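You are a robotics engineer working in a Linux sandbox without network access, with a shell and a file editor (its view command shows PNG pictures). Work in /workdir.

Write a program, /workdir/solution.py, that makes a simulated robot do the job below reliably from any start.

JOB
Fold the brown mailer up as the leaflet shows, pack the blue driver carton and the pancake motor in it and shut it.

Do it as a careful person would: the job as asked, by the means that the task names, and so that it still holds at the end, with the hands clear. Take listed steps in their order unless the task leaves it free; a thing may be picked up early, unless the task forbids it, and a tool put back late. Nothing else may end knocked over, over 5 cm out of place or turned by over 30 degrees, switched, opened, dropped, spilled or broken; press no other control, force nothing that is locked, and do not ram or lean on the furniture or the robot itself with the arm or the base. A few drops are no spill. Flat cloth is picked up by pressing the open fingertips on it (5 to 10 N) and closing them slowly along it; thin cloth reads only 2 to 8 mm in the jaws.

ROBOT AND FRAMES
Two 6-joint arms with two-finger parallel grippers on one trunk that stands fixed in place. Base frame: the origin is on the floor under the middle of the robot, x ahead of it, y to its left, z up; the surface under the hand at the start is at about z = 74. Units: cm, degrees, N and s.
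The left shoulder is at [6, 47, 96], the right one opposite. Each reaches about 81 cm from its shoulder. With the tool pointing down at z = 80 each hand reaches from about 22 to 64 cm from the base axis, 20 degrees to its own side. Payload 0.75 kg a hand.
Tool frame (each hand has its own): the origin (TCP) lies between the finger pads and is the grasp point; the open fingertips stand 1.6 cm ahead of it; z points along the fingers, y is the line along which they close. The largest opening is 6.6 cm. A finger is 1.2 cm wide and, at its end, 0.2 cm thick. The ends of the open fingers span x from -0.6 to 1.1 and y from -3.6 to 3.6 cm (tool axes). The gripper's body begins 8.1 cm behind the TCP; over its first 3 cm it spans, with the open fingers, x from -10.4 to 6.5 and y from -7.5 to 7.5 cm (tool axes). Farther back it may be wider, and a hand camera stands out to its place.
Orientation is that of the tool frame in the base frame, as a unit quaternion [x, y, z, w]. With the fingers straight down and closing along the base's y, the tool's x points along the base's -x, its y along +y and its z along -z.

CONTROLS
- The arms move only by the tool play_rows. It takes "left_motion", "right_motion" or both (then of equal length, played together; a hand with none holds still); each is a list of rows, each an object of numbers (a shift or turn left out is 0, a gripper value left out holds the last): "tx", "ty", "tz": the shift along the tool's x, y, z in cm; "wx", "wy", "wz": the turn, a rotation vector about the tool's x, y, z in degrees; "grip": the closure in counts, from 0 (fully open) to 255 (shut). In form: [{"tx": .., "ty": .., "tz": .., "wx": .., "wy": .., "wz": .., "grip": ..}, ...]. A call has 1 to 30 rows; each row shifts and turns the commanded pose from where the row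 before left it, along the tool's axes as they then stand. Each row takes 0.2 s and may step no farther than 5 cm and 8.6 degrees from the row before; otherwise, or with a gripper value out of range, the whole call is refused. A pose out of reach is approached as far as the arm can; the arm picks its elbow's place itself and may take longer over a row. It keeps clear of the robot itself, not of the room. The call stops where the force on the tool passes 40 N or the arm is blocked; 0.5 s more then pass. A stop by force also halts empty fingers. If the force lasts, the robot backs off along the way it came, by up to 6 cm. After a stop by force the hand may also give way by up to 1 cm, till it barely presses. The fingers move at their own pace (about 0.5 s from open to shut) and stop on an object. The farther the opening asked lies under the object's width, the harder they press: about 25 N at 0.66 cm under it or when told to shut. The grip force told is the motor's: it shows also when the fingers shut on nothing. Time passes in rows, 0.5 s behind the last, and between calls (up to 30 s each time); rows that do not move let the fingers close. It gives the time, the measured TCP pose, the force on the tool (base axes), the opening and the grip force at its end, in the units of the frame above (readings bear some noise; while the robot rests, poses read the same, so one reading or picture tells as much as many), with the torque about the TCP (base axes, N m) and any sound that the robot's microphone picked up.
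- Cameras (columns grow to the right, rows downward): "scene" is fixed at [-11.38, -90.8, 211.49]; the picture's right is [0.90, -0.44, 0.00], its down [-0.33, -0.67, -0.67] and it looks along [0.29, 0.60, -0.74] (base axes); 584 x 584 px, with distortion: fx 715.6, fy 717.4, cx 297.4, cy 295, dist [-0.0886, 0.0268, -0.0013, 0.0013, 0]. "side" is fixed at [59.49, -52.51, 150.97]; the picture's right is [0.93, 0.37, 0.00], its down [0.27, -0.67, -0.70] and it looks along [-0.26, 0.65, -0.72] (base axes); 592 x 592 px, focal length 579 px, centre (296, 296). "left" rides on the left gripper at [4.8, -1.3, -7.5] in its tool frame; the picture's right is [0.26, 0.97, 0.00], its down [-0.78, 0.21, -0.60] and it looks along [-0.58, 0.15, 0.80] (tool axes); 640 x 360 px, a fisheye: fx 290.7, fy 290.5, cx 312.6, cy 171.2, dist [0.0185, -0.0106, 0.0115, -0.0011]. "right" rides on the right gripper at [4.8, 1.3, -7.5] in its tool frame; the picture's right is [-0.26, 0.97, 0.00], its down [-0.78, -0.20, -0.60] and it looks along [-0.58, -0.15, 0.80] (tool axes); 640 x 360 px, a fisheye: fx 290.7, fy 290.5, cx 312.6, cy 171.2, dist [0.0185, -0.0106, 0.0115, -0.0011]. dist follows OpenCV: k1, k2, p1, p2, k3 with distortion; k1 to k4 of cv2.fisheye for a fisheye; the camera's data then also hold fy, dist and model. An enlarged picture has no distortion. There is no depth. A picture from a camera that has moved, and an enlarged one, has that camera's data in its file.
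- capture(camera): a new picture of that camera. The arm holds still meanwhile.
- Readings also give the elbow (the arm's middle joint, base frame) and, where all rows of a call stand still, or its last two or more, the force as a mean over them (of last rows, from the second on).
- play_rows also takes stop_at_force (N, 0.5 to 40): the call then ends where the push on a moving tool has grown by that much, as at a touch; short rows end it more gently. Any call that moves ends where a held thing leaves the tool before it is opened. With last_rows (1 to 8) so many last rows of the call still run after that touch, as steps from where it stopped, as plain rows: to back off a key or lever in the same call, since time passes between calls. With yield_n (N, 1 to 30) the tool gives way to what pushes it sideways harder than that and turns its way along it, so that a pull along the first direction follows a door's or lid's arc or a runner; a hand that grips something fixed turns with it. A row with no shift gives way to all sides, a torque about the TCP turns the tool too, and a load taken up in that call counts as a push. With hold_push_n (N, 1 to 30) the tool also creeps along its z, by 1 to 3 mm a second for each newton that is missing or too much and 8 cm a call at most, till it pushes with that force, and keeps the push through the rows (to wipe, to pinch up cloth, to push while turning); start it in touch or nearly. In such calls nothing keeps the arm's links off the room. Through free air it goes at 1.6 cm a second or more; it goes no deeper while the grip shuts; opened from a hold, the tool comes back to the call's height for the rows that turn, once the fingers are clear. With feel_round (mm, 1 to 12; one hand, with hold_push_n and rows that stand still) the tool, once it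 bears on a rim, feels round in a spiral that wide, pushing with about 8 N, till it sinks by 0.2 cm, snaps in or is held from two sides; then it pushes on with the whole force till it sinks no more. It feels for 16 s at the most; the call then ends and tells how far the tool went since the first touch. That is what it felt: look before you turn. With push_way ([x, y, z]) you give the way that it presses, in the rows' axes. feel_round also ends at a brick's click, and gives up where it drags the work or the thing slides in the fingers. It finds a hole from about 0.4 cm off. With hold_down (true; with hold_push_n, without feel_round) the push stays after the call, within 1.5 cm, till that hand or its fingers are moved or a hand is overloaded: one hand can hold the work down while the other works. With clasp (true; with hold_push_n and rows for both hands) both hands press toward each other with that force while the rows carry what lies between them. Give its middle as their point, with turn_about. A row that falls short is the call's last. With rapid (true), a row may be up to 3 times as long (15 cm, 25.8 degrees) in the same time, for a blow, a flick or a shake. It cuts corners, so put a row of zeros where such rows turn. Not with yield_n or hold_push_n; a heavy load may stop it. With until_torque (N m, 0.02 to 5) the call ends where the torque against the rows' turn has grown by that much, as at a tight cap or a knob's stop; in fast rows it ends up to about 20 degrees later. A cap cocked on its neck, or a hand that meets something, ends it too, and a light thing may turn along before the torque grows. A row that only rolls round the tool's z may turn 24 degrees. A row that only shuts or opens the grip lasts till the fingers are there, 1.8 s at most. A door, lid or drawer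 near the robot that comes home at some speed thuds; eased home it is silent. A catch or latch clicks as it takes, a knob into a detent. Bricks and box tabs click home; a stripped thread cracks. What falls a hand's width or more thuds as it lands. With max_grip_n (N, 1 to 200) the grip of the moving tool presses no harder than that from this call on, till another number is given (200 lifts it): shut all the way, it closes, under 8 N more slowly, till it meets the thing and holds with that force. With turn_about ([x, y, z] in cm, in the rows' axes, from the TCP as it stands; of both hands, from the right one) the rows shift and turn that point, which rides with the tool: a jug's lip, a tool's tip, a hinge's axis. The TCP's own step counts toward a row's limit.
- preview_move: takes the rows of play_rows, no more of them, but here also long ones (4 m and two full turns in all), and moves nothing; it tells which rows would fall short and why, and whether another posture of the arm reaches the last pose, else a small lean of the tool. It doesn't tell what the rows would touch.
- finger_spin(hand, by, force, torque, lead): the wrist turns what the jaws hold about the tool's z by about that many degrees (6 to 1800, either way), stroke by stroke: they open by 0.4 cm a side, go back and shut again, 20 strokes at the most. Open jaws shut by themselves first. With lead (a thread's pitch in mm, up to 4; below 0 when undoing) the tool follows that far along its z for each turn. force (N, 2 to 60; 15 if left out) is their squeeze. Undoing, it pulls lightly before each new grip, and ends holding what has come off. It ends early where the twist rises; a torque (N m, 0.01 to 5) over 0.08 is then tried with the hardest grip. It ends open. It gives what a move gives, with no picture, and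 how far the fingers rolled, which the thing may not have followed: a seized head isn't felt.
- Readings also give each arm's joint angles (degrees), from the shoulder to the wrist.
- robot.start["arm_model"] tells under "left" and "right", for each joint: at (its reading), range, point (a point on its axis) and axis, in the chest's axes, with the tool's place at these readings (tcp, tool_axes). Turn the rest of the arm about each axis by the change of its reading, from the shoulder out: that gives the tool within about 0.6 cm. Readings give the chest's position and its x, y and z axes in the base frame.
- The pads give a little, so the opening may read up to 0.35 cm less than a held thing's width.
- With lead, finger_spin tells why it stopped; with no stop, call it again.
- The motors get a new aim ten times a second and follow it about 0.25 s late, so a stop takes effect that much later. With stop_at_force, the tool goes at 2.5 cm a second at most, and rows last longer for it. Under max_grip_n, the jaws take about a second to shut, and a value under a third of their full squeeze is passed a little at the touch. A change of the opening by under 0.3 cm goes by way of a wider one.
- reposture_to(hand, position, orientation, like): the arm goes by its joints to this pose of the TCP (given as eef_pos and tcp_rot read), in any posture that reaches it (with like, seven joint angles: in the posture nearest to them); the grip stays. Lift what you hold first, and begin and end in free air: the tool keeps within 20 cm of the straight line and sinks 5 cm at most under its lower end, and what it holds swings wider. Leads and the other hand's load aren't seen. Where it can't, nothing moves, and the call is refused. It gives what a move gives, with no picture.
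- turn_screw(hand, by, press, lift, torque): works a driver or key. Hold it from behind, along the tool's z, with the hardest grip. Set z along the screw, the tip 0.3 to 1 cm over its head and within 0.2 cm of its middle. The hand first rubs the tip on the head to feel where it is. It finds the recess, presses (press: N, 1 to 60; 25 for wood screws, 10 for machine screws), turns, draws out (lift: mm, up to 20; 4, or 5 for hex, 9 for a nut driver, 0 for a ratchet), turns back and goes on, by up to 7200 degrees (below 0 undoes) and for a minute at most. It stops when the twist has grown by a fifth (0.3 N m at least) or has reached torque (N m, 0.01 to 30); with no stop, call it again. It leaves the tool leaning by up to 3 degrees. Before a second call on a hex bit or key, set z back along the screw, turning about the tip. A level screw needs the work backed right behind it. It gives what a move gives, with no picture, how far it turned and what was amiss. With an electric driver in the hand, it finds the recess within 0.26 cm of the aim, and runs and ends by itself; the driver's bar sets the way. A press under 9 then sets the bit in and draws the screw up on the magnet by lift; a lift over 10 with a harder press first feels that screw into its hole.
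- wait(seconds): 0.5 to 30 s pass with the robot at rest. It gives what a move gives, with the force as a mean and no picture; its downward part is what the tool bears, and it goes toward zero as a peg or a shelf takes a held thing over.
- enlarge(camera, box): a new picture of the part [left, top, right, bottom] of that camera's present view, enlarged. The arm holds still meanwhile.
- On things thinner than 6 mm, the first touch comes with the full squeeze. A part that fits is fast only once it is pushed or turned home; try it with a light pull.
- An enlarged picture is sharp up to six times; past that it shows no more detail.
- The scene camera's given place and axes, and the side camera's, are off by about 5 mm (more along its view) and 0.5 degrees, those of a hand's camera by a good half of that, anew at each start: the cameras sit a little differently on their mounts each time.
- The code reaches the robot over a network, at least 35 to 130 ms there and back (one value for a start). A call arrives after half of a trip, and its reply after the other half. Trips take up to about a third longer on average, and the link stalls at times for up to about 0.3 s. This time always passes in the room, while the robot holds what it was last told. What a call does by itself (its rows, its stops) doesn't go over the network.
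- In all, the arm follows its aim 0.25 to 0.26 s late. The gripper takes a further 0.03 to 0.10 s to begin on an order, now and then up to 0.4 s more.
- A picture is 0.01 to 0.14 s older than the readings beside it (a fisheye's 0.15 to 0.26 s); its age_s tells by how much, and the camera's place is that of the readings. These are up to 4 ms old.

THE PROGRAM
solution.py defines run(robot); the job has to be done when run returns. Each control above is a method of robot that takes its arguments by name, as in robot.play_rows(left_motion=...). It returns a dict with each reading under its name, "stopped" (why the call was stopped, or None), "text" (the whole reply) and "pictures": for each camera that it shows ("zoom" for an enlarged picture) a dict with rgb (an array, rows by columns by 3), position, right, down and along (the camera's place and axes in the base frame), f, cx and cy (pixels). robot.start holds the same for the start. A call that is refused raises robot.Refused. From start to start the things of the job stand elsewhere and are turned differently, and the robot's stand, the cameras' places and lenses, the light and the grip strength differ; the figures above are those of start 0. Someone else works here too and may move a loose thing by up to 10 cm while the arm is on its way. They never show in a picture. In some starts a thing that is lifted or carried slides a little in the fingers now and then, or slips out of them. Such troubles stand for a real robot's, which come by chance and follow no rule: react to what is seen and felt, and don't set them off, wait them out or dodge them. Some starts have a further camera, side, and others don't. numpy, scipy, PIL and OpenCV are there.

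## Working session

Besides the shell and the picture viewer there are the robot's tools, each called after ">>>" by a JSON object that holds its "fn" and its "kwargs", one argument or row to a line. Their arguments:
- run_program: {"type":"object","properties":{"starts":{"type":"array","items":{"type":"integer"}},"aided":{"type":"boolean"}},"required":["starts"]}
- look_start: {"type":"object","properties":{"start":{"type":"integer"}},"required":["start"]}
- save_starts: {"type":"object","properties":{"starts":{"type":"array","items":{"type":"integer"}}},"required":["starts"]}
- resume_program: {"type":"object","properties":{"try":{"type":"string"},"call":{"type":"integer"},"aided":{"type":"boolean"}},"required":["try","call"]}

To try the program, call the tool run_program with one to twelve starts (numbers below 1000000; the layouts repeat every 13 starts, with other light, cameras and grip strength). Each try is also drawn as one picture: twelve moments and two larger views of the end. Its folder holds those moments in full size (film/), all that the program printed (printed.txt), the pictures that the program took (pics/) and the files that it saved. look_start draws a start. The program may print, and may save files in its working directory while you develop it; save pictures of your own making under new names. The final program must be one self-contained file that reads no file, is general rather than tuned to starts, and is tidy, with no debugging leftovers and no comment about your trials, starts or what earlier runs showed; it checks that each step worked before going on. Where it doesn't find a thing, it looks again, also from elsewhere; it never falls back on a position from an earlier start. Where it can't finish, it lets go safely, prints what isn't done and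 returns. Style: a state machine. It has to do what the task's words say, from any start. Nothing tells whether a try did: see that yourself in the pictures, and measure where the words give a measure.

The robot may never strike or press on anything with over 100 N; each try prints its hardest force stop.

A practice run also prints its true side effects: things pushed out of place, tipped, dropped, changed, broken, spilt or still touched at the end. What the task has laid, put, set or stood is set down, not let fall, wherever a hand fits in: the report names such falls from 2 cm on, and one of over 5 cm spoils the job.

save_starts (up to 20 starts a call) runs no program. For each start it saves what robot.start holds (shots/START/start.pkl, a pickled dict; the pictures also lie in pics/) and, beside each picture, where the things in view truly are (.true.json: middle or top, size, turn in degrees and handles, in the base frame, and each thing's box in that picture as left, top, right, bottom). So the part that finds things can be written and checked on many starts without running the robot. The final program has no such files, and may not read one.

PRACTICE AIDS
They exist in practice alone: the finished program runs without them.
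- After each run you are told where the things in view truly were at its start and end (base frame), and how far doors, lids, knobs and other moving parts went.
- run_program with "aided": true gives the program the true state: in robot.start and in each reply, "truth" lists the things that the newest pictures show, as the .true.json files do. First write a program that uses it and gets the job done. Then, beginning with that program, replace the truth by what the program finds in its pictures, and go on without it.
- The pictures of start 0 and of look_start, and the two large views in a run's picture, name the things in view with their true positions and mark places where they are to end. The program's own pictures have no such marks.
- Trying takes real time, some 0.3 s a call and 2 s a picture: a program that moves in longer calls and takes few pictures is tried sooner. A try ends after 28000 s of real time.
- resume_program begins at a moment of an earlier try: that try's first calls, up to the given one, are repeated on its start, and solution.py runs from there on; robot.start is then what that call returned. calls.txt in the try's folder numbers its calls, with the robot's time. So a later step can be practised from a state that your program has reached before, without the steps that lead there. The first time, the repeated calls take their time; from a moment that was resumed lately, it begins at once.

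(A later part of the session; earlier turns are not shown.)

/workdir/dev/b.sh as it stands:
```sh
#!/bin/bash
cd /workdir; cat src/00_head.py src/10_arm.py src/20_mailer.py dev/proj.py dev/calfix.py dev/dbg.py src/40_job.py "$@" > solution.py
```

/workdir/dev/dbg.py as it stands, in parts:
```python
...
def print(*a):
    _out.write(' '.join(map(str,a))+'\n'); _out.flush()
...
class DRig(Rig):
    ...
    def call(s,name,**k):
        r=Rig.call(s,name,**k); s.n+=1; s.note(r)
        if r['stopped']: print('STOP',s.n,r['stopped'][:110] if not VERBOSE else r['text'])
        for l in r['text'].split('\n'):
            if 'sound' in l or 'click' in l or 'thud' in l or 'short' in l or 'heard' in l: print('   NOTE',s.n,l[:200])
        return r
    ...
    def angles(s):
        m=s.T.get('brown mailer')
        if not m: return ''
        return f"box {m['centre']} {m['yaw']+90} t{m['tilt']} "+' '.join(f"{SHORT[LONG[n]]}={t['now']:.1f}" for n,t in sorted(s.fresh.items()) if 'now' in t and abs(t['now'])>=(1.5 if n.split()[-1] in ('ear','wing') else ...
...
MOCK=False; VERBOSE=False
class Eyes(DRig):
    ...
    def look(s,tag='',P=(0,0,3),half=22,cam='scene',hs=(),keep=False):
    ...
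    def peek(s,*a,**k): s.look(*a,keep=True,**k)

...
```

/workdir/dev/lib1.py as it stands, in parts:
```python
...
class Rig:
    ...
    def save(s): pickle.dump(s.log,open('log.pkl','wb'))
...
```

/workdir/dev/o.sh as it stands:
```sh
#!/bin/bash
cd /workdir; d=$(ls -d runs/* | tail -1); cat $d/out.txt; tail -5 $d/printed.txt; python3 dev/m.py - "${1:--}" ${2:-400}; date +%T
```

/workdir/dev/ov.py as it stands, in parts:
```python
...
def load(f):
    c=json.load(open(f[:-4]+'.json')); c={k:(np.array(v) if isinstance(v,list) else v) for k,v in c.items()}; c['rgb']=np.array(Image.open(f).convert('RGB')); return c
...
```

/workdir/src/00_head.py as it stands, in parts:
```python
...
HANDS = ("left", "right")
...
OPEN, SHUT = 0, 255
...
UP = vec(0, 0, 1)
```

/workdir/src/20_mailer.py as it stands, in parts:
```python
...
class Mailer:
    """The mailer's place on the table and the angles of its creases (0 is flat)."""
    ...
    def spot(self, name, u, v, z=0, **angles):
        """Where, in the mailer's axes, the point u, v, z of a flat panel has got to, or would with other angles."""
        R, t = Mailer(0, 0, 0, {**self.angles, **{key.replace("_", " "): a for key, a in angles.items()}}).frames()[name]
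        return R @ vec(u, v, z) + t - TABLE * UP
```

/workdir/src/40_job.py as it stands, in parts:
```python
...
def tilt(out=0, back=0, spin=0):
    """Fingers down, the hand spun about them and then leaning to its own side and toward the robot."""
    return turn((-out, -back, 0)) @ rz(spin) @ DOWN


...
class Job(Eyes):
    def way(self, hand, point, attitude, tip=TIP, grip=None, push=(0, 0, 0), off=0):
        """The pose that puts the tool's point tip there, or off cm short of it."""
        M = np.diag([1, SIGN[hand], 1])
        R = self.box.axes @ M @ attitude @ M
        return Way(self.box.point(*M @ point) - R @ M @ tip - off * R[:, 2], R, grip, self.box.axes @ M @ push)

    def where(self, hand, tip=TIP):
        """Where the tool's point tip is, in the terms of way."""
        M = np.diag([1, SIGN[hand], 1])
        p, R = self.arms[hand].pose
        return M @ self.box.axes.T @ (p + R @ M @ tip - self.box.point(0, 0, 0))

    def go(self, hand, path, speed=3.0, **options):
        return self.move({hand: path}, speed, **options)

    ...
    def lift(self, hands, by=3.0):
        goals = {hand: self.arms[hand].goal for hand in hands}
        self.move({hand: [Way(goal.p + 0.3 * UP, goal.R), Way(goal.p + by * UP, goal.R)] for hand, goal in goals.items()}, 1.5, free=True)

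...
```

```bash
cd /workdir && cat dev/geo.py dev/proj.py dev/model.py dev/t1.py dev/t3.py dev/e3.py dev/m.py dev/ov.py; ls runs/085_start7 runs/085_start7/pics | head -50; nproc; python3 -c "import scipy,cv2,numpy;print(scipy.__version__,cv2.__version__,numpy.__version__)"
```

```text
"""Dry run of solution.py on an ideal robot: joint limits, singularity, table, stand, hand-to-hand and panel clearance."""
import sys,os,builtins
os.chdir('/tmp')
exec(open('/workdir/solution.py').read())
from scipy.spatial import cKDTree
def boxpts(x,y,z,st=.7):
    g=[np.linspace(a,b,max(2,int(abs(b-a)/st)+1)) for a,b in (x,y,z)]; P=np.stack(np.meshgrid(*g),-1).reshape(-1,3)
    k=np.zeros(len(P),bool)
    for i,(a,b) in enumerate((x,y,z)): k|=(P[:,i]==a)|(P[:,i]==b)
    return P[k]
def finger(gap,sg):
    P=[]
    for z in np.linspace(1.6,-7.2,19):
        x0=np.interp(-z,[-1.6,5.3,6,7.2],[-.12,-2.9,-2.1,-2.1]);x1=np.interp(-z,[-1.6,4.7,6,7.2],[.9,2.9,2.1,2.1])
        y0=np.interp(-z,[-1.6,6,7.2],[0,.7,.7]);y1=np.interp(-z,[-1.6,3.5,5.5,7.2],[.15,2.4,2.7,2.7])
        P+=[(x,sg*(gap/2+y),z) for x in np.linspace(x0,x1,5) for y in (y0,y1)]
    return np.array(P)
def parts(h,q,gap):
    p,R,ax,pt=links(h,q); m=-SIGN[h]
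    F=np.vstack([finger(gap,1),finger(gap,-1)])
    L=dict(tips=F[F[:,2]>-2.5],fingers=F[F[:,2]<=-2.5],rail=np.vstack([boxpts((-2.1,2.1),(-7.5,7.5),(-10,-7.2)),boxpts((-3.7,3.1),(-4,4),(-10.7,-9.5))]),
      eye=boxpts((2,6.5),(m*1.3-1,m*1.3+1),(-9.4,-7.2)),d405=np.vstack([boxpts((-10.4,-6.3),(-2.6,2.6),(-13.5,-9.2)),boxpts((-6.3,-2),(-1.5,1.5),(-13.4,-11))]),wrist=boxpts((-3,3),(-3,3),(-22,-10.7),1))
    L={k:v@R.T+p for k,v in L.items()}
    d=unit(pt[3]-pt[2]); e=ax[4]; f=np.cross(d,e)
    L['fore']=boxpts((-2.5,2.5),(-3,3),(0,30),1.5)@np.array([f,e,d])+pt[2]
    return L
def panel_dist(P,box):
    out={}
    for n,(R,t) in box.frames().items():
        Q=(P-t)@R; o=PANELS[n].outline; a,b=o,np.roll(o,-1,0); x,y=Q[:,0,None],Q[:,1,None]
        ins=(((a[:,1]>y)!=(b[:,1]>y))&(x<(b[:,0]-a[:,0])*(y-a[:,1])/(b[:,1]-a[:,1]+1e-12)+a[:,0])).sum(1)%2==1
        e=b-a; s=np.clip(((Q[:,None,:2]-a)*e).sum(2)/(e*e).sum(1),0,1); d2=np.linalg.norm(Q[:,None,:2]-a-s[...,None]*e,axis=2).min(1)*~ins
        out[n]=np.hypot(d2,np.maximum(0,np.abs(Q[:,2])-.15)).min()
    return out

MOCK=True
class G(Job):
    def __init__(s,place=WORK_PLACE,**ang):
        s.box=Mailer(*place,{k.replace('_',' '):v for k,v in ang.items()})
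def check(h,w,box,gap=0,skip=(),tips=False,others=None,near=None):
    """clearances of a pose: dict name->margin (>=0 fine)"""
    q=inverse(h,w.p,w.R,near); out={}
    out['reach']=57.5-np.linalg.norm(w.p-20*w.R[:,2]-shoulder(h)); out['q5']=(abs(q[4])-18)/10
    out['lim']=(np.minimum(q-LIMITS[0],LIMITS[1]-q).min()-5)/10
    P=parts(h,q,gap); X=np.vstack([v for k,v in P.items() if k!='tips'])
    out['table']=X[:,2].min()-74.5
    out['stand']=np.maximum(X[:,0]-18.0,X[:,2]-85.5).min()
    X=X[X[:,2]<101]
    for n,d in panel_dist(X,box).items():
        if n not in skip: out[n]=d-.4
    if tips:
        for n,d in panel_dist(P['tips'],box).items():
            if n not in tips and n not in skip: out[n]=min(out[n],d-.2)
    if others is not None: out['hands']=cKDTree(others).query(X)[0].min()-1.5
    return out,q,np.vstack(list(P.values()))
def worst(o,n=3): return ', '.join(f'{k} {v:.1f}' for k,v in sorted(o.items(),key=lambda kv:kv[1])[:n])
import builtins; print=builtins.print
def project(p, P):
    P=np.asarray(P,float); d=P-np.asarray(p['position'])
    x=d@np.asarray(p['right']); y=d@np.asarray(p['down']); z=d@np.asarray(p['along'])
    m=p.get('model')
    if m=='fisheye':
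        r=np.hypot(x,y)+1e-12; th=np.arctan2(r,z); k=p['dist']; t2=th*th
        td=th*(1+t2*(k[0]+t2*(k[1]+t2*(k[2]+t2*k[3]))))
        a=x/r*td; b=y/r*td
    else:
        a=x/z; b=y/z
        if m=='radial':
            k1,k2,p1,p2,k3=p['dist']; r2=a*a+b*b; g=1+r2*(k1+r2*(k2+r2*k3))
            a,b=a*g+2*p1*a*b+p2*(r2+2*a*a), b*g+p1*(r2+2*b*b)+2*p2*a*b
    return np.stack([p['f']*a+p['cx'], p.get('fy',p['f'])*b+p['cy']],-1)
TABLE=74.0; CARD=0.3
def _panels():
    P={}
    def add(n,parent,piv,axis,out,hinges): P[n]=dict(parent=parent,piv=A(*piv,0),axis=A(*axis,0),out=np.array(out,float),hinges=hinges)
    add('floor',None,(0,0),(0,0),[(-5.9,-9.83),(5.9,-9.83),(5.9,9.83),(-5.9,9.83)],(0,1,2,3))
    add('F','floor',(-5.9,0),(0,1),[(-5.9,-9.48),(-5.9,9.48),(-12.19,9.48),(-12.19,1.05),(-11.45,.74),(-11.14,0),(-11.45,-.74),(-12.19,-1.05),(-12.19,-9.48)],(0,1,8))
    add('B','floor',(5.9,0),(0,-1),[(5.9,-9.48),(12.23,-9.48),(12.23,9.48),(5.9,9.48)],(0,1,2,3))
    add('lid','B',(12.23,0),(0,-1),[(12.23,-8.72),(23.65,-8.72),(23.65,8.72),(12.23,8.72)],(0,1,2,3))
    add('tuck','lid',(23.65,0),(0,-1),[(23.65,-8.27),(27.4,-8.27),(28.4,-8.0),(29.1,-7.3),(29.38,-6.3),(29.38,6.3),(29.1,7.3),(28.4,8.0),(27.4,8.27),(23.65,8.27)],(9,))
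    for S,m in (('L',1),('R',-1)):
        side=lambda pts:[(u,m*v) for u,v in pts]
        ear=[(6.23,9.48),(12.03,9.48),(11.82,12.55),(10.4,15.08),(6.65,15.08),(6.23,14.62)]
        add(S+'fe','F',(-9,m*9.48),(m,0),side([(-u,v) for u,v in ear]),(0,))
        add(S+'be','B',(9,m*9.48),(m,0),side(ear),(0,))
        add(S+'o','floor',(0,m*9.83),(m,0),side([(-6.05,9.83),(6.05,9.83),(6.05,16.14),(-6.05,16.14)]),(0,2))
        add(S+'t',S+'o',(0,m*16.14),(m,0),side([(-5.68,16.14),(5.68,16.14),(5.68,16.82),(-5.68,16.82)]),(0,2))
        add(S+'i',S+'t',(0,m*16.82),(m,0),side([(-5.68,16.82),(5.68,16.82),(5.35,23.0),(4.28,23.0),(4.1,23.33),(2.2,23.33),(2.03,23.0),(-2.03,23.0),(-2.2,23.33),(-4.1,23.33),(-4.28,23.0),(-5.35,23.0)]),(0,))
        add(S+'w','lid',(18,m*8.72),(m,0),side([(12.48,8.72),(23.07,8.72),(21.15,14.15),(17.35,14.15),(15.4,12.9),(13.8,11.5),(12.8,10.05)]),(0,))
    return P
PANELS=_panels(); HINGES=[n for n in PANELS if n!='floor']
def chain(n): return [] if n=='floor' else chain(PANELS[n]['parent'])+[n]
class Mailer:
    def __init__(s,x,y,yaw,ang=None):
        s.pose=A(x,y,yaw); s.ang={n:0. for n in HINGES}; s.ang.update(ang or {})
    def copy(s): return Mailer(*s.pose,s.ang)
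    def frames(s):
        F={'floor':(Rz(s.pose[2]),A(s.pose[0],s.pose[1],TABLE+CARD/2))}
        for n in HINGES:
            p=PANELS[n]; R,t=F[p['parent']]; Q=rv(p['axis']*s.ang[n]); F[n]=(R@Q,t+R@(p['piv']-Q@p['piv']))
        return F
def inside(poly,q):
    x,y=q[:,0,None],q[:,1,None]; a,b=poly,np.roll(poly,-1,0)
    c=((a[:,1]>y)!=(b[:,1]>y))&(x<(b[:,0]-a[:,0])*(y-a[:,1])/(b[:,1]-a[:,1]+1e-12)+a[:,0])
    return c.sum(1)%2==1
def rim(n,step):
    p=PANELS[n]; o=p['out']; pts=[]
    for i in range(len(o)):
        a,b=o[i],o[(i+1)%len(o)]; L=np.linalg.norm(b-a)
        if L<.8: continue
        t=(b-a)/L; nn=A(t[1],-t[0])
        if inside(o,((a+b)/2+.05*nn)[None])[0]: nn=-nn
        k=max(1,int((L-.4)/step))
        for f in (np.arange(k)+.5)/k: pts.append([*(a+t*(.2+f*(L-.4))),*t,*nn,i in p['hinges']])
    return np.array(pts) if pts else np.zeros((0,7))
RIMS={n:rim(n,.6) for n in PANELS}
def draw(pic,M,col=(0,255,0),img=None):
    img=pic['rgb'].copy() if img is None else img
    for n,(R,t) in M.frames().items():
        o=PANELS[n]['out']; o=np.vstack([o,o[:1]]); o=np.vstack([np.linspace(a,b,8) for a,b in zip(o[:-1],o[1:])])
        side=np.sign((pic['position']-t)@R[:,2])
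        P=np.c_[o,np.full(len(o),side*CARD/2)]@R.T+t
        if ((P-pic['position'])@pic['along']).min()<-3: continue
        cv2.polylines(img,[(project(pic,P)*16).round().astype(np.int32)],False,col,1,cv2.LINE_AA,4)
    return img
def moved(pic,d,about):
    Q=rv(d[3:]); p=dict(pic); p['position']=about+d[:3]+Q@(pic['position']-about)
    for k in ('right','down','along'): p[k]=Q@pic[k]
    return p
import sys; sys.path.insert(0,'/workdir/dev')
exec(open('/workdir/dev/lib1.py').read()+open('/workdir/dev/kin.py').read()+open('/workdir/dev/model.py').read())
from PIL import Image
def bil(im,q): return cv2.remap(im,q[...,0].astype(np.float32),q[...,1].astype(np.float32),cv2.INTER_LINEAR,borderValue=0)
def fitcam(pic,M,about):
    rgb=pic['rgb'].astype(np.float32); br=(rgb[...,0]-rgb[...,2])/(rgb[...,0]+rgb[...,2]+25)
    lum=rgb.mean(2); tb=np.median(br[(lum>np.percentile(lum,80))&(br<.17)])
    f=np.clip((br-tb-.03)/.14,0,1).astype(np.float32)
    dark=cv2.dilate(cv2.morphologyEx(((lum<75)&(f<.5)).astype(np.uint8),cv2.MORPH_OPEN,np.ones((7,7))),np.ones((7,7))).astype(np.float32)
    F=M.frames(); P=[];T=[];N=[]
    for n,(R,t) in F.items():
        r=RIMS[n]; r=r[r[:,6]==0]
        if not len(r): continue
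        free=np.ones(len(r),bool)
        for k in PANELS: free&=~inside(PANELS[k]['out'],r[:,:2]+.5*r[:,4:6])
        r=r[free]; z=np.zeros((len(r),1))
        P.append(np.c_[r[:,:2],z+CARD/2]@R.T+t);T.append(np.c_[r[:,2:4],z]@R.T);N.append(np.c_[r[:,4:6],z]@R.T)
    P,T,N=map(np.vstack,(P,T,N)); d=np.zeros(6); H,W=f.shape
    for rad in (30,30,20,14,10,6,4,3,3):
        c=moved(pic,d,about); q=project(c,P); t=project(c,P+.05*T)-q; n=np.c_[t[:,1],-t[:,0]]; n/=np.linalg.norm(n,axis=1)[:,None]
        n*=np.sign(((project(c,P+.05*N)-q)*n).sum(1))[:,None]
        k=np.arange(-rad-3,rad+3.1,.5); Q=q[:,None]+n[:,None]*k[None,:,None]; pr=bil(f,Q); dk=bil(dark,Q)
        g=np.array([pr[:,i-4:i].mean(1)-pr[:,i+1:i+5].mean(1) for i in range(6,len(k)-6)]).T*(dk[:,6:-6]<.5); kk=k[6:-6]
        j=(g*(1-.3*np.abs(kk)/rad)).argmax(1); gm=g[np.arange(len(j)),j]; wg=np.clip(g-.7*gm[:,None],0,None)*(np.abs(kk-kk[j][:,None])<2.5); e=(wg*kk).sum(1)/(wg.sum(1)+1e-9)
        ok=(gm>.35)&(q[:,0]>5)&(q[:,0]<W-5)&(q[:,1]>5)&(q[:,1]<H-5)
        if pic.get('model')=='fisheye': ok&=np.hypot(q[:,0]-pic['cx'],q[:,1]-pic['cy'])<305
        J=np.array([((project(moved(pic,d+.01*np.eye(6)[i],about),P)-q)*n).sum(1)/.01 for i in range(6)]).T[ok]; e=e[ok]; x=np.zeros(6); pw=np.diag(1/A(1,1,1,4,4,4)**2)
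        for it in range(5):
            sg=max(.5,rad/5); w=1/(1+((e-J@x)/sg)**2)/sg**2
            Hs=J.T@(J*w[:,None])+pw; x=np.linalg.solve(Hs,J.T@(w*e)-pw@d)
        d=d+x
    return d,ok.sum(),np.median(np.abs(e-J@x)),np.sqrt(np.diag(np.linalg.inv(Hs)))
if __name__=='__main__':
  ims=[];ALL={}
  for run,Ms in (('005_start6',[(31.0,6.8,4.2),(31.25,6.5,4.2)]),('005_start7',[(30.1,9.2,10.2),(30.2,9.0,10.2)])):
    out=pickle.load(open(f'/workdir/runs/{run}/cal.pkl','rb')); ALL[run]=out
    for o in out:
        if 'pic' not in o: continue
        M=Mailer(*Ms[o['h']!='left']); ab=o['meas'][0] if 'meas' in o else A(35,8,74)
        d,n,e,sd=fitcam(o['pic'],M,ab); o['d']=d;o['sd']=sd
        R=o['meas'][1] if 'meas' in o else np.eye(3)
        print(o['h'][:2],o.get('q',A(0)).round(),d,'tool',R.T@d[:3],(R.T@d[3:]).round(1),n,round(e,2),sd[:3].max().round(2))
        ims.append(draw(moved(o['pic'],d,ab),M)[:360,:640])
  pickle.dump(ALL,open('/workdir/dev/cal_all.pkl','wb'))
  Image.fromarray(np.vstack([np.hstack([ims[1],ims[7]]),np.hstack([ims[29],ims[41]])])).save('/workdir/pics/a.png')
exec(open('/workdir/dev/t2.py').read().split("for name,use")[0])
CAL={}
for run,out in ALL.items():
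    for h in HS:
        O=[o for o in out if o['h']==h and 'd' in o]; Tc=[o for o in out if o['h']==h and 'touch' in o]
        for o in O+Tc: o['qq']=ik(h,*o['meas'],o['q']); o['g']=grav(h,o['qq'])
        def true(x,o):
            p,R=fk(h,o['qq']+x[:6]+o['g']*A(0,x[12],x[13],x[14],x[14],0)); Q=rv(x[18:21]); return SH[h]+Q@(p-SH[h])+x[15:18],Q@R
        def low(p,R): return min((p+R@A(a,b,1.6))[2] for a in(-.6,.6) for b in(-.2,.2))
        zt=[74.3]*7 if h=='left' else [74.3,74.3,74.3,74.3,74.3,74,74] if run[-1]=='6' else [74,74.3,74.3,74.3,74.3,74,74]
        if h=='right' and run[-1]=='6': zt[6]=None
        def res(x,raw=False):
            r=[]
            for o in O:
                p,R=true(x,o); p0,R0=o['meas']
                pc=p+R@x[6:9]; Rc=R@rv(x[9:12])
                r.append(np.r_[pc-p0-o['d'][:3],rotvec(Rc@R0.T@rv(o['d'][3:]).T)])
            t=np.array([low(*true(x,o))-z for o,z in zip(Tc,zt) if z])
            if raw: return np.array(r),t
            return np.r_[(np.array(r)/A(.05,.05,.05,.12,.12,.12)).ravel(),t/.05,x[6:9]/.3,x[9:12]/.3,x[:6]/3,x[12:15]/.2,x[15:18]/.5,x[18:]/.5]
        x=least_squares(res,np.zeros(21)).x; r,t=res(x,True); print(run,h,x,'\n',np.sqrt((r**2).mean(0)),t); CAL[(int(run[-1]),h)]=x.round(3).tolist()
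open('/workdir/dev/calfix.py','w').write('CALFIX='+repr(CAL)+'\n')
def run(robot):
    g=Rig(robot); c,B=g.box()
    park={'left':(A(36,36,100),DOWN,0),'right':(A(36,-36,100),DOWN,0)}
    g.go(**park); out=[]
    for h in HS:
        m=1 if h=='left' else -1
        for (x,y,z,tilt,yaw,pitch) in [(28,14,95,0,0,0),(28,5,88,10,0,0),(28,-3,88,30,0,0),(28,20,88,30,0,0),(28,20,84,55,0,0),(30,6,84,55,0,0),(32,20,90,0,-80,0),(34,8,86,20,-80,0),(36,0,86,20,80,0),(42,10,90,20,0,-25),(26,10,88,15,0,25),(28,14,95,0,0,0)]:
            R=Rx(-m*tilt)@Ry(-pitch)@Rz(m*yaw)@DOWN
            g.go(**{h:(A(x,m*y+(4 if h=='right' else 6),z),R,0)},still=1); g.show('pose',(h,))
            r=g.call('capture',camera=h); out.append(dict(h=h,pic=r['pictures'][h],q=g.q(h),meas=g.meas(h)))
        for (x,y,tilt) in [(33,15,0),(33,5,0),(33,0,15),(33,5,30),(33,15,45),(45,15,15),(28,20,0)]:
            R=Rx(-m*tilt)@DOWN
            g.go(**{h:[at([x,m*y+(3 if h=='left' else 0),79],R,TIP,255),at([x,m*y+(3 if h=='left' else 0),75.3],R,TIP,255)]})
            g.go(**{h:at([x,m*y+(3 if h=='left' else 0),72.5],R,TIP,255)},v=.2,stop_at_force=8)
            p,Rm=g.meas(h); print('touch',h,x,y,tilt,p+Rm@TIP,g.r[h+'_wrist_force'])
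            out.append(dict(h=h,touch=p+Rm@TIP,q=g.q(h),meas=g.meas(h)))
            g.go(**{h:(p+[0,0,4],R)})
        g.go(**{h:[(p+[0,0,10],R),park[h]]})
    r=g.call('capture',camera='scene'); out.append(dict(h='scene',pic=r['pictures']['scene']))
    r=g.call('capture',camera='side'); out.append(dict(h='side',pic=r['pictures']['side']))
    pickle.dump(out,open('cal.pkl','wb')); g.save()
import sys,glob
from PIL import Image, ImageDraw
run=sorted(glob.glob('/workdir/runs/*'))[-1] if sys.argv[1]=='-' else glob.glob(f'/workdir/runs/{sys.argv[1]}*')[0]
fs=[f for f in sorted(glob.glob(run+'/pics/*.png')) if not f.split('/')[-1].startswith('000')]
if len(sys.argv)>2 and sys.argv[2]!='-': fs=eval('fs['+sys.argv[2]+']')
S=int(sys.argv[3]) if len(sys.argv)>3 else 400
C=min(len(fs),max(1,1600//S)); W=Image.new('RGB',(C*S,((len(fs)-1)//C+1)*S))
for i,f in enumerate(fs):
    im=Image.open(f).convert('RGB'); im.thumbnail((S,S)); ImageDraw.Draw(im).text((3,3),f.split('/')[-1][:-4],fill=(255,0,0)); W.paste(im,((i%C)*S,(i//C)*S))
W.save('/workdir/pics/a.png'); print(run,len(fs))
exec(open('/workdir/dev/geo.py').read())
import json
from PIL import Image
def load(f):
    c=json.load(open(f[:-4]+'.json')); c={k:(np.array(v) if isinstance(v,list) else v) for k,v in c.items()}; c['rgb']=np.array(Image.open(f).convert('RGB')); return c
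def draw(im,c,box,col,names=None,S=1):
    for n,(R,t) in box.frames().items():
        if names and n not in names: continue
        o=PANELS[n].outline; P=np.c_[o,np.zeros(len(o))]; 
        Q=np.vstack([np.linspace(a,b,8) for a,b in zip(P,np.roll(P,-1,0))])@R.T+t
        uv=np.array([project(c,q) for q in Q]); cv2.polylines(im,[(((uv+.5)*S-.5)*16).astype(np.int32)],True,col,1,cv2.LINE_AA,4)
runs/085_start7:
calls.txt
film
film.png
out.txt
pics
printed.txt
solution.py

runs/085_start7/pics:
341_zoom.json
341_zoom.png
342_scene.json
342_scene.png
347_zoom.json
347_zoom.png
349_zoom.json
349_zoom.png
351_zoom.json
351_zoom.png
353_zoom.json
353_zoom.png
357_zoom.json
357_zoom.png
361_zoom.json
361_zoom.png
363_zoom.json
363_zoom.png
365_zoom.json
365_zoom.png
367_zoom.json
367_zoom.png
369_zoom.json
369_zoom.png
371_zoom.json
371_zoom.png
373_zoom.json
373_zoom.png
377_zoom.json
377_zoom.png
379_zoom.json
379_zoom.png
382_zoom.json
382_zoom.png
2
1.16.1 4.12.0 2.3.5
```

View /workdir/pics/a.png

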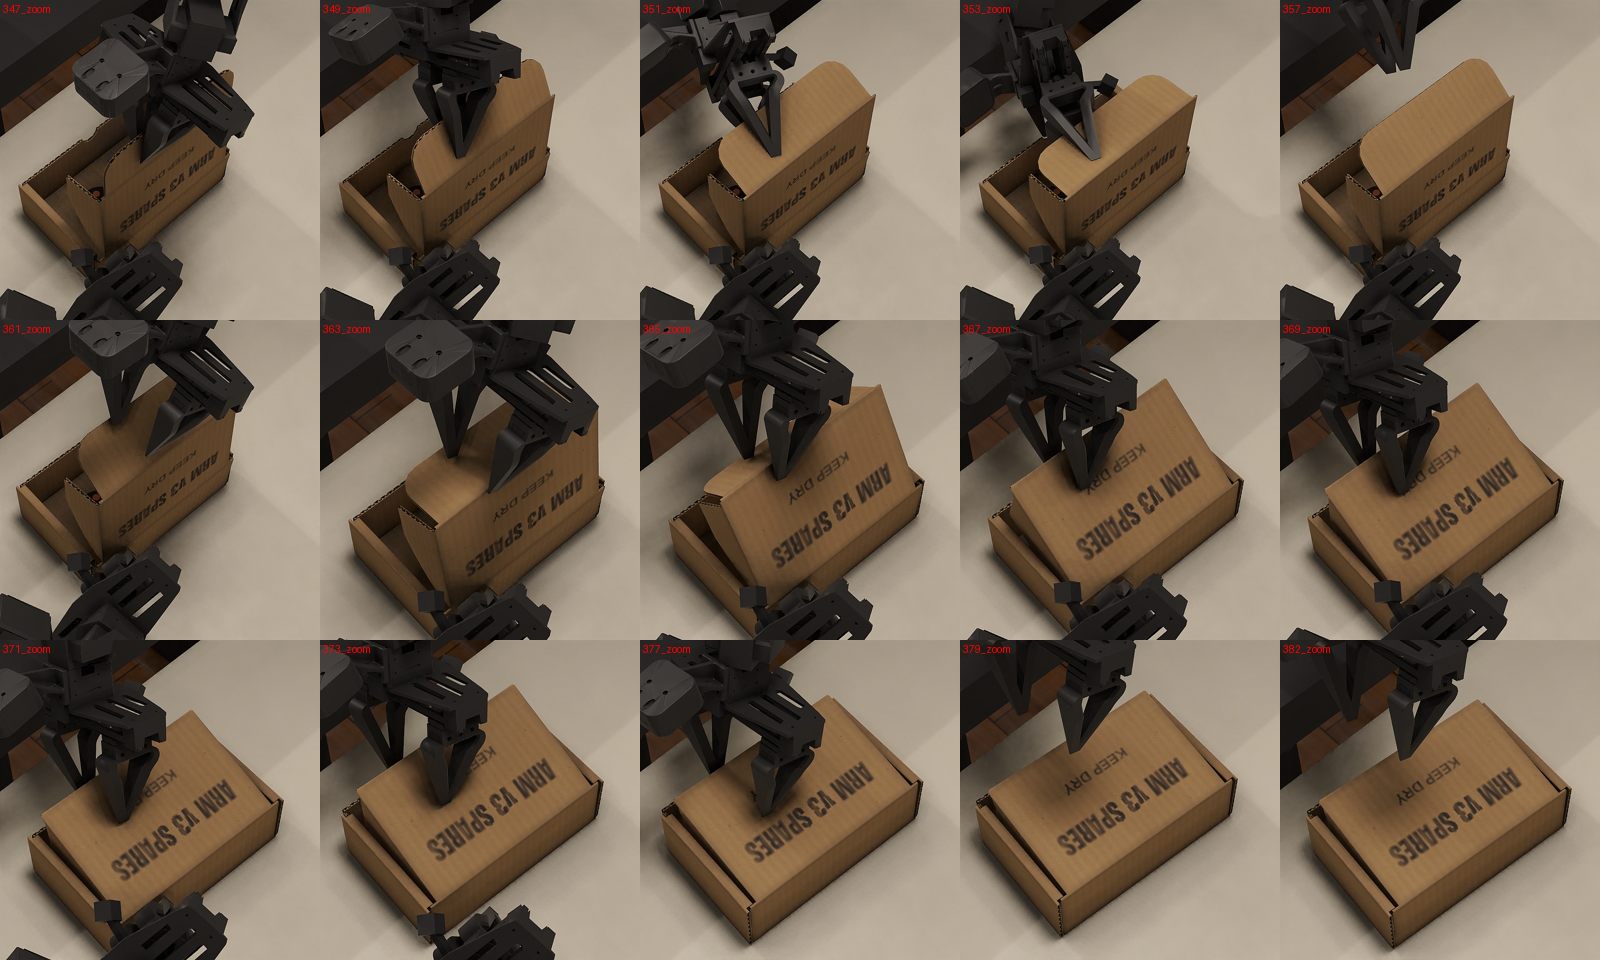

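```bash
cd /workdir && cat > dev/r.py <<'EOF'

def run(robot):
    j=Job(robot); j.look('start',(0,0,3),14)
    if MOCK: j.box=Mailer(34.1,2.9,-2,{'lid':79,'left wing':92,'right wing':92,'tuck':90})
    j.box.angles.update({'front':90,'back':90,**{f'{a} {b}':90 for a in HANDS for b in ('front ear','back ear','outer','top','inner')}})
    j.moving={'tuck','lid','left wing','right wing'}
    h='left'; att=tilt(18,10,-90)
    def top(lid,f=0,up=0): return j.way(h,j.box.spot('lid',22,0,-0.15,lid=lid)+up*UP,att,grip=SHUT,push=-f*UP)
    lid=j.box.angles['lid']
    j.go(h,top(lid,0,6),3,free=True); j.go(h,top(lid,0,1),2,free=True)
    for l,f in ((83,4),(87,8),(90,12),(91,18)):
        j.go(h,top(l,f),0.4,rest=2); j.peek(f'{l} {j.where(h)}',(0,0,6),12,hs=(h,))
    j.call('wait',seconds=4)
    j.lift([h],10); j.look('shut',(0,0,6),12)
    j.call('wait',seconds=20); j.look('shut',(0,0,6),12)
    j.call('capture',camera='left'); j.call('capture',camera='side')
EOF
dev/b.sh dev/r.py; python3 dev/mock.py -v | grep -v '^\['
```

```text
1  [ 61  20  96   1  43 -32] 
2  [ 61  25  99   1  35 -32] 
3  [ 61  27 100   1  33 -32] 
4  [ 61  28 100   1  32 -32] 
5  [ 61  28 100   1  31 -32] 
6  [ 61  28 100   1  31 -32] 
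8 lift:511 [ 61  19  94   1  46 -31] Traceback (most recent call last):
  File "/workdir/dev/mock.py", line 39, in <module>
    r=Mock(); run(r); builtins.print('time',round(r.t),'calls',r.n)
              ~~~^^^
  File "<string>", line 907, in run
  File "<string>", line 407, in call
  File "<string>", line 260, in call
AttributeError: 'Mock' object has no attribute 'capture'
```

>>> {"fn": "resume_program", "kwargs": {
  "try": "085_start7",
  "call": 323,
  "aided": true
}}

```text
start 7: the program ran to its end; ended at 692 s after 18 calls; force stops 0; side effects: none; picture: runs/086_start7/film.png
truly, at the start (base frame, cm): brown mailer middle [30.1, 9.2, 74.1], turned -80.0 degrees; blue driver carton middle [46.9, 43.0, 74.9], turned -20.0 degrees; brown mailer inside top [30.5, 9.3, 74.3], turned -80.0 degrees; pancake motor middle [35.3, -25.2, 74.9], turned -84.0 degrees; brown mailer left lid wing middle [45.8, 23.3, 74.1], turned to 0.0 degrees (shut 90.0, open 0.0); brown mailer right outer wall middle [32.4, -3.6, 74.1], turned to -0.0 degrees (shut 90.0, open 0.0); brown mailer right front ear middle [23.5, -4.3, 74.1], turned to -0.0 degrees (shut 90.0, open 0.0); brown mailer right wall top middle [33.0, -7.0, 74.1], turned to 0.0 degrees (shut 90.0, open 0.0); brown mailer left back ear middle [36.7, 22.7, 74.1], turned to 0.0 degrees (shut 90.0, open 0.0); brown mailer right inner wall middle [33.7, -10.4, 74.1], turned to 0.0 degrees (shut 90.0, open 0.0); brown mailer front wall middle [21.2, 7.6, 74.1], turned to 0.0 degrees (shut 90.0, open 0.0); brown mailer right back ear middle [41.0, -1.1, 74.1], turned to 0.0 degrees (shut 90.0, open 0.0); brown mailer left inner wall middle [26.5, 28.8, 74.1], turned to 0.0 degrees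 (shut 90.0, open 0.0); brown mailer left wall top middle [27.2, 25.4, 74.1], turned to 0.0 degrees (shut 90.0, open 0.0); brown mailer back wall middle [39.0, 10.8, 74.1], turned to -0.0 degrees (shut 90.0, open 0.0); brown mailer left outer wall middle [27.8, 22.0, 74.1], turned to -0.0 degrees (shut 90.0, open 0.0)
truly, at the end (base frame, cm): brown mailer middle [33.4, 3.0, 74.1], turned -95.0 degrees; brown mailer lid middle [33.5, 3.0, 80.2], turned to 91.3 degrees (shut 90.0, open 0.0); brown mailer right back ear middle [35.8, -6.8, 77.1], turned to 89.5 degrees (shut 90.0, open 0.0); brown mailer front wall middle [27.3, 3.5, 77.3], turned to 84.8 degrees (shut 90.0, open 0.0); brown mailer tuck flap middle [27.8, 3.5, 77.2], turned to 88.2 degrees (shut 90.0, open 0.0); brown mailer right wall top middle [32.6, -6.5, 80.4], turned to 92.7 degrees (shut 90.0, open 0.0); brown mailer left wall top middle [34.3, 12.5, 80.4], turned to 92.8 degrees (shut 90.0, open 0.0); brown mailer right outer wall middle [32.6, -6.8, 77.3], turned to 89.6 degrees (shut 90.0, open 0.0); brown mailer right inner wall middle [32.6, -6.1, 77.3], turned to 86.6 degrees (shut 90.0, open 0.0); brown mailer right lid wing middle [32.8, -5.6, 77.9], turned to 92.9 degrees (shut 90.0, open 0.0); brown mailer left lid wing middle [34.3, 11.5, 77.9], turned to 92.5 degrees (shut 90.0, open 0.0); brown mailer right front ear middle [29.1, -6.2, 77.4], turned to 89.5 degrees (shut 90.0, open 0.0); brown mailer left front ear middle [30.7, 12.8, 77.4], turned to 89.5 degrees (shut 90.0, open 0.0); brown mailer back wall middle [39.3, 2.5, 77.3], turned to 91.1 degrees (shut 90.0, open 0.0); brown mailer left inner wall middle [34.2, 12.1, 77.3], turned to 86.5 degrees (shut 90.0, open 0.0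); brown mailer left outer wall middle [34.3, 12.8, 77.3], turned to 89.6 degrees (shut 90.0, open 0.0)
truly, parts that move: brown mailer left lid wing turns from 90 (shut) to 0 (open) degrees: 0 at the start, 0 to 92.8 on the way, 92.5 at the end; brown mailer right outer wall turns from 90 (shut) to 0 (open) degrees: -0 at the start, -0 to 89.6 on the way, 89.6 at the end; brown mailer right front ear turns from 90 (shut) to 0 (open) degrees: -0 at the start, -0 to 89.8 on the way, 89.5 at the end; brown mailer right wall top turns from 90 (shut) to 0 (open) degrees: 0 at the start, 0 to 93 on the way, 92.7 at the end; brown mailer left back ear turns from 90 (shut) to 0 (open) degrees: 0 at the start, 0 to 89.5 on the way, 89.5 at the end; brown mailer right inner wall turns from 90 (shut) to 0 (open) degrees: 0 at the start, 0 to 86.6 on the way, 86.6 at the end; brown mailer front wall turns from 90 (shut) to 0 (open) degrees: 0 at the start, 0 to 90.4 on the way, 84.8 at the end; brown mailer right back ear turns from 90 (shut) to 0 (open) degrees: 0 at the start, 0 to 89.5 on the way, 89.5 at the end
```

```bash
cd /workdir && dev/o.sh 1: 400
```

```text
[1 654s] start | box [33.5, 2.9, 74.1] -5.0 t0 B=91.2 F=84.7 Lw=92.5 Lt=92.9 lid=78.2 Rbe=89.5 Rfe=89.5 Ri=86.6 Rw=92.9 Ro=89.6 Rt=92.8 tuck=97.0
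[5 659s] 83 [-3.76  0.26  7.41] | l e=[ 0.05  0.24 -0.41] F=[1 0 4] | box [33.5, 2.9, 74.1] -5.0 t0 B=91.2 F=84.8 Lfe=89.5 Li=86.5 Lw=92.5 Lo=89.6 Lt=92.9 lid=85.1 Rfe=89.5 Rw=92.9 Rt=92.8 tuck=93.1
[7 661s] 87 [-3.96  0.47  6.4 ] | l e=[-0.06  0.44 -0.73] F=[1 1 4] | box [33.4, 3.0, 74.1] -5.0 t0 B=91.2 F=84.8 Lfe=89.5 Li=86.5 Lw=92.5 Lo=89.6 Lt=92.9 lid=91.1 Rfe=89.5 Rw=92.9 Rt=92.8 tuck=88.4
[9 662s] 90 [-3.93  0.46  6.36] | l e=[-0.02  0.43 -0.27] F=[ 0  5 17] | box [33.4, 3.0, 74.1] -5.0 t0 B=91.2 F=84.8 Lfe=89.5 Li=86.5 Lw=92.5 Lo=89.6 Lt=92.9 lid=91.1 Rfe=89.5 Rw=92.9 Rt=92.8 tuck=88.3
[11 664s] 91 [-3.92  0.45  6.32] | l e=[-0.    0.43 -0.13] F=[-1  2 29] | box [33.4, 3.0, 74.1] -5.0 t0 B=91.1 F=84.8 Lfe=89.5 Li=86.5 Lw=92.5 Lo=89.6 Lt=92.9 lid=91.2 Rfe=89.5 Rw=92.9 Rt=92.8 tuck=88.3
[14 671s] shut | box [33.4, 3.0, 74.1] -5.0 t0 F=84.8 Lfe=89.5 Lw=92.5 Lt=92.8 lid=91.3 Rbe=89.5 Rfe=89.5 Ri=86.6 Rw=92.9 Ro=89.6 Rt=92.7 tuck=88.2
[16 692s] shut | box [33.4, 3.0, 74.1] -5.0 t0 F=84.8 Lfe=89.5 Lw=92.5 Lt=92.8 lid=91.3 Rbe=89.5 Rfe=89.5 Ri=86.6 Rw=92.9 Ro=89.6 Rt=92.7 tuck=88.2
/workdir/runs/086_start7 9
01:57:17
```

View /workdir/pics/a.png

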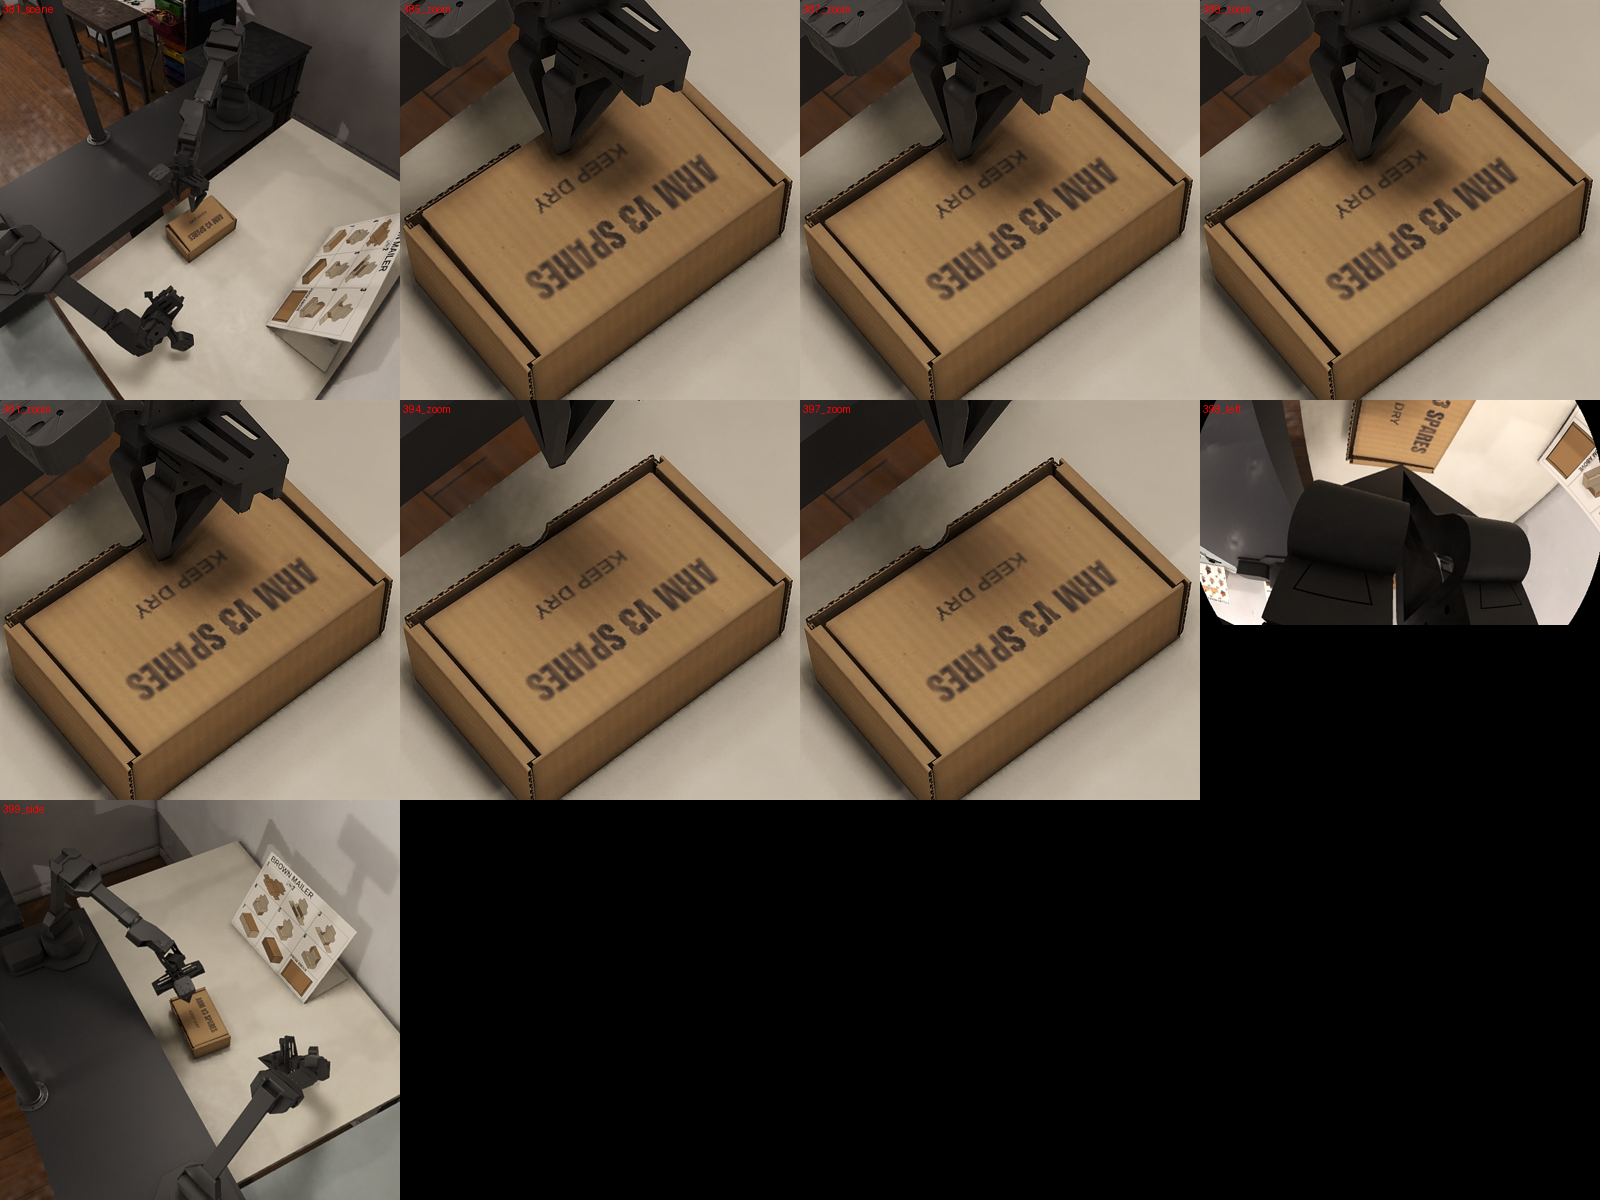

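```bash
cd /workdir && ls shots/0 shots/0/pics && python3 - <<'EOF'
import pickle,numpy as np
from PIL import Image
W=Image.new('RGB',(5*320,3*320))
for i in range(13):
    s=pickle.load(open(f'shots/{i}/start.pkl','rb'))
    p=s['pictures']['scene']; print(i,list(s['pictures']),np.round(p['position']),round(p['f']),p['rgb'].shape,p.get('model'),np.round(s['left_eef_pos']),np.round(s['right_eef_pos']),round(s['pictures']['left']['f']),s['chest position'])
    im=Image.fromarray(p['rgb']); im.thumbnail((320,320)); W.paste(im,(i%5*320,i//5*320))
W.save('pics/a.png'); print({k:type(v) for k,v in p.items()})
EOF
```

```text
shots/0:
pics
start.pkl

shots/0/pics:
000_left.json
000_left.png
000_left.true.json
000_right.json
000_right.png
000_right.true.json
000_scene.json
000_scene.png
000_scene.true.json
000_side.json
000_side.png
000_side.true.json
0 ['scene', 'right', 'left', 'side'] [-11. -91. 211.] 716 (584, 584, 3) radial [ 45.  36. 105.] [29.  1. 99.] 291 [0.01, -0.0, 95.99]
1 ['scene', 'right', 'left', 'side'] [ 69. -41. 161.] 531 (584, 584, 3) radial [ 40.  35. 103.] [35. -5. 98.] 291 [-0.02, -0.01, 96.0]
2 ['scene', 'right', 'left', 'side'] [-14. 100. 224.] 716 (584, 584, 3) radial [ 33.  35. 107.] [29.  0. 99.] 291 [0.0, -0.02, 96.01]
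3 ['scene', 'right', 'left', 'side'] [  7.  79. 144.] 684 (584, 584, 3) radial [ 43.  38. 107.] [ 29.  -1. 101.] 291 [0.01, -0.0, 96.0]
4 ['scene', 'right', 'left', 'side'] [ -7.  95. 178.] 716 (584, 584, 3) radial [ 33.  35. 100.] [ 35.  -1. 102.] 291 [-0.01, -0.0, 95.99]
5 ['scene', 'right', 'left', 'side'] [ 29. -67. 133.] 684 (584, 584, 3) radial [ 35.  23. 105.] [ 34.  -7. 101.] 291 [-0.01, -0.0, 95.99]
6 ['scene', 'right', 'left', 'side'] [ 19.  85. 140.] 534 (584, 584, 3) radial [37. 26. 98.] [ 35.  -3. 100.] 291 [0.01, -0.02, 95.99]
7 ['scene', 'right', 'left', 'side'] [ 71. -32. 164.] 444 (584, 584, 3) radial [ 45.  39. 102.] [ 29.  -2. 107.] 291 [-0.01, 0.02, 96.0]
8 ['scene', 'right', 'left', 'side'] [ 15. -95. 152.] 716 (584, 584, 3) radial [46. 39. 98.] [35. -3. 97.] 291 [0.01, -0.01, 96.0]
9 ['scene', 'right', 'left', 'side'] [ 24. -63. 135.] 589 (584, 584, 3) radial [ 37.  28. 102.] [ 35.  -7. 102.] 291 [-0.0, 0.0, 96.0]
10 ['scene', 'right', 'left', 'side'] [ 60. -54. 154.] 459 (584, 584, 3) radial [48. 34. 99.] [ 29.  -3. 106.] 291 [0.0, -0.02, 95.99]
11 ['scene', 'right', 'left', 'side'] [ 15. 116. 155.] 643 (584, 584, 3) radial [47. 35. 98.] [ 35.  -5. 100.] 291 [0.01, -0.0, 96.01]
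12 ['scene', 'right', 'left', 'side'] [-20. -36. 139.] 489 (584, 584, 3) radial [ 42.  32. 104.] [ 34.  -7. 100.] 291 [0.0, -0.01, 95.99]
{'position': <class 'numpy.ndarray'>, 'right': <class 'numpy.ndarray'>, 'down': <class 'numpy.ndarray'>, 'along': <class 'numpy.ndarray'>, 'f': <class 'float'>, 'cx': <class 'float'>, 'cy': <class 'float'>, 'fy': <class 'float'>, 'dist': <class 'numpy.ndarray'>, 'model': <class 'str'>, 'age_s': <class 'float'>, 'rgb': <class 'numpy.ndarray'>}
```

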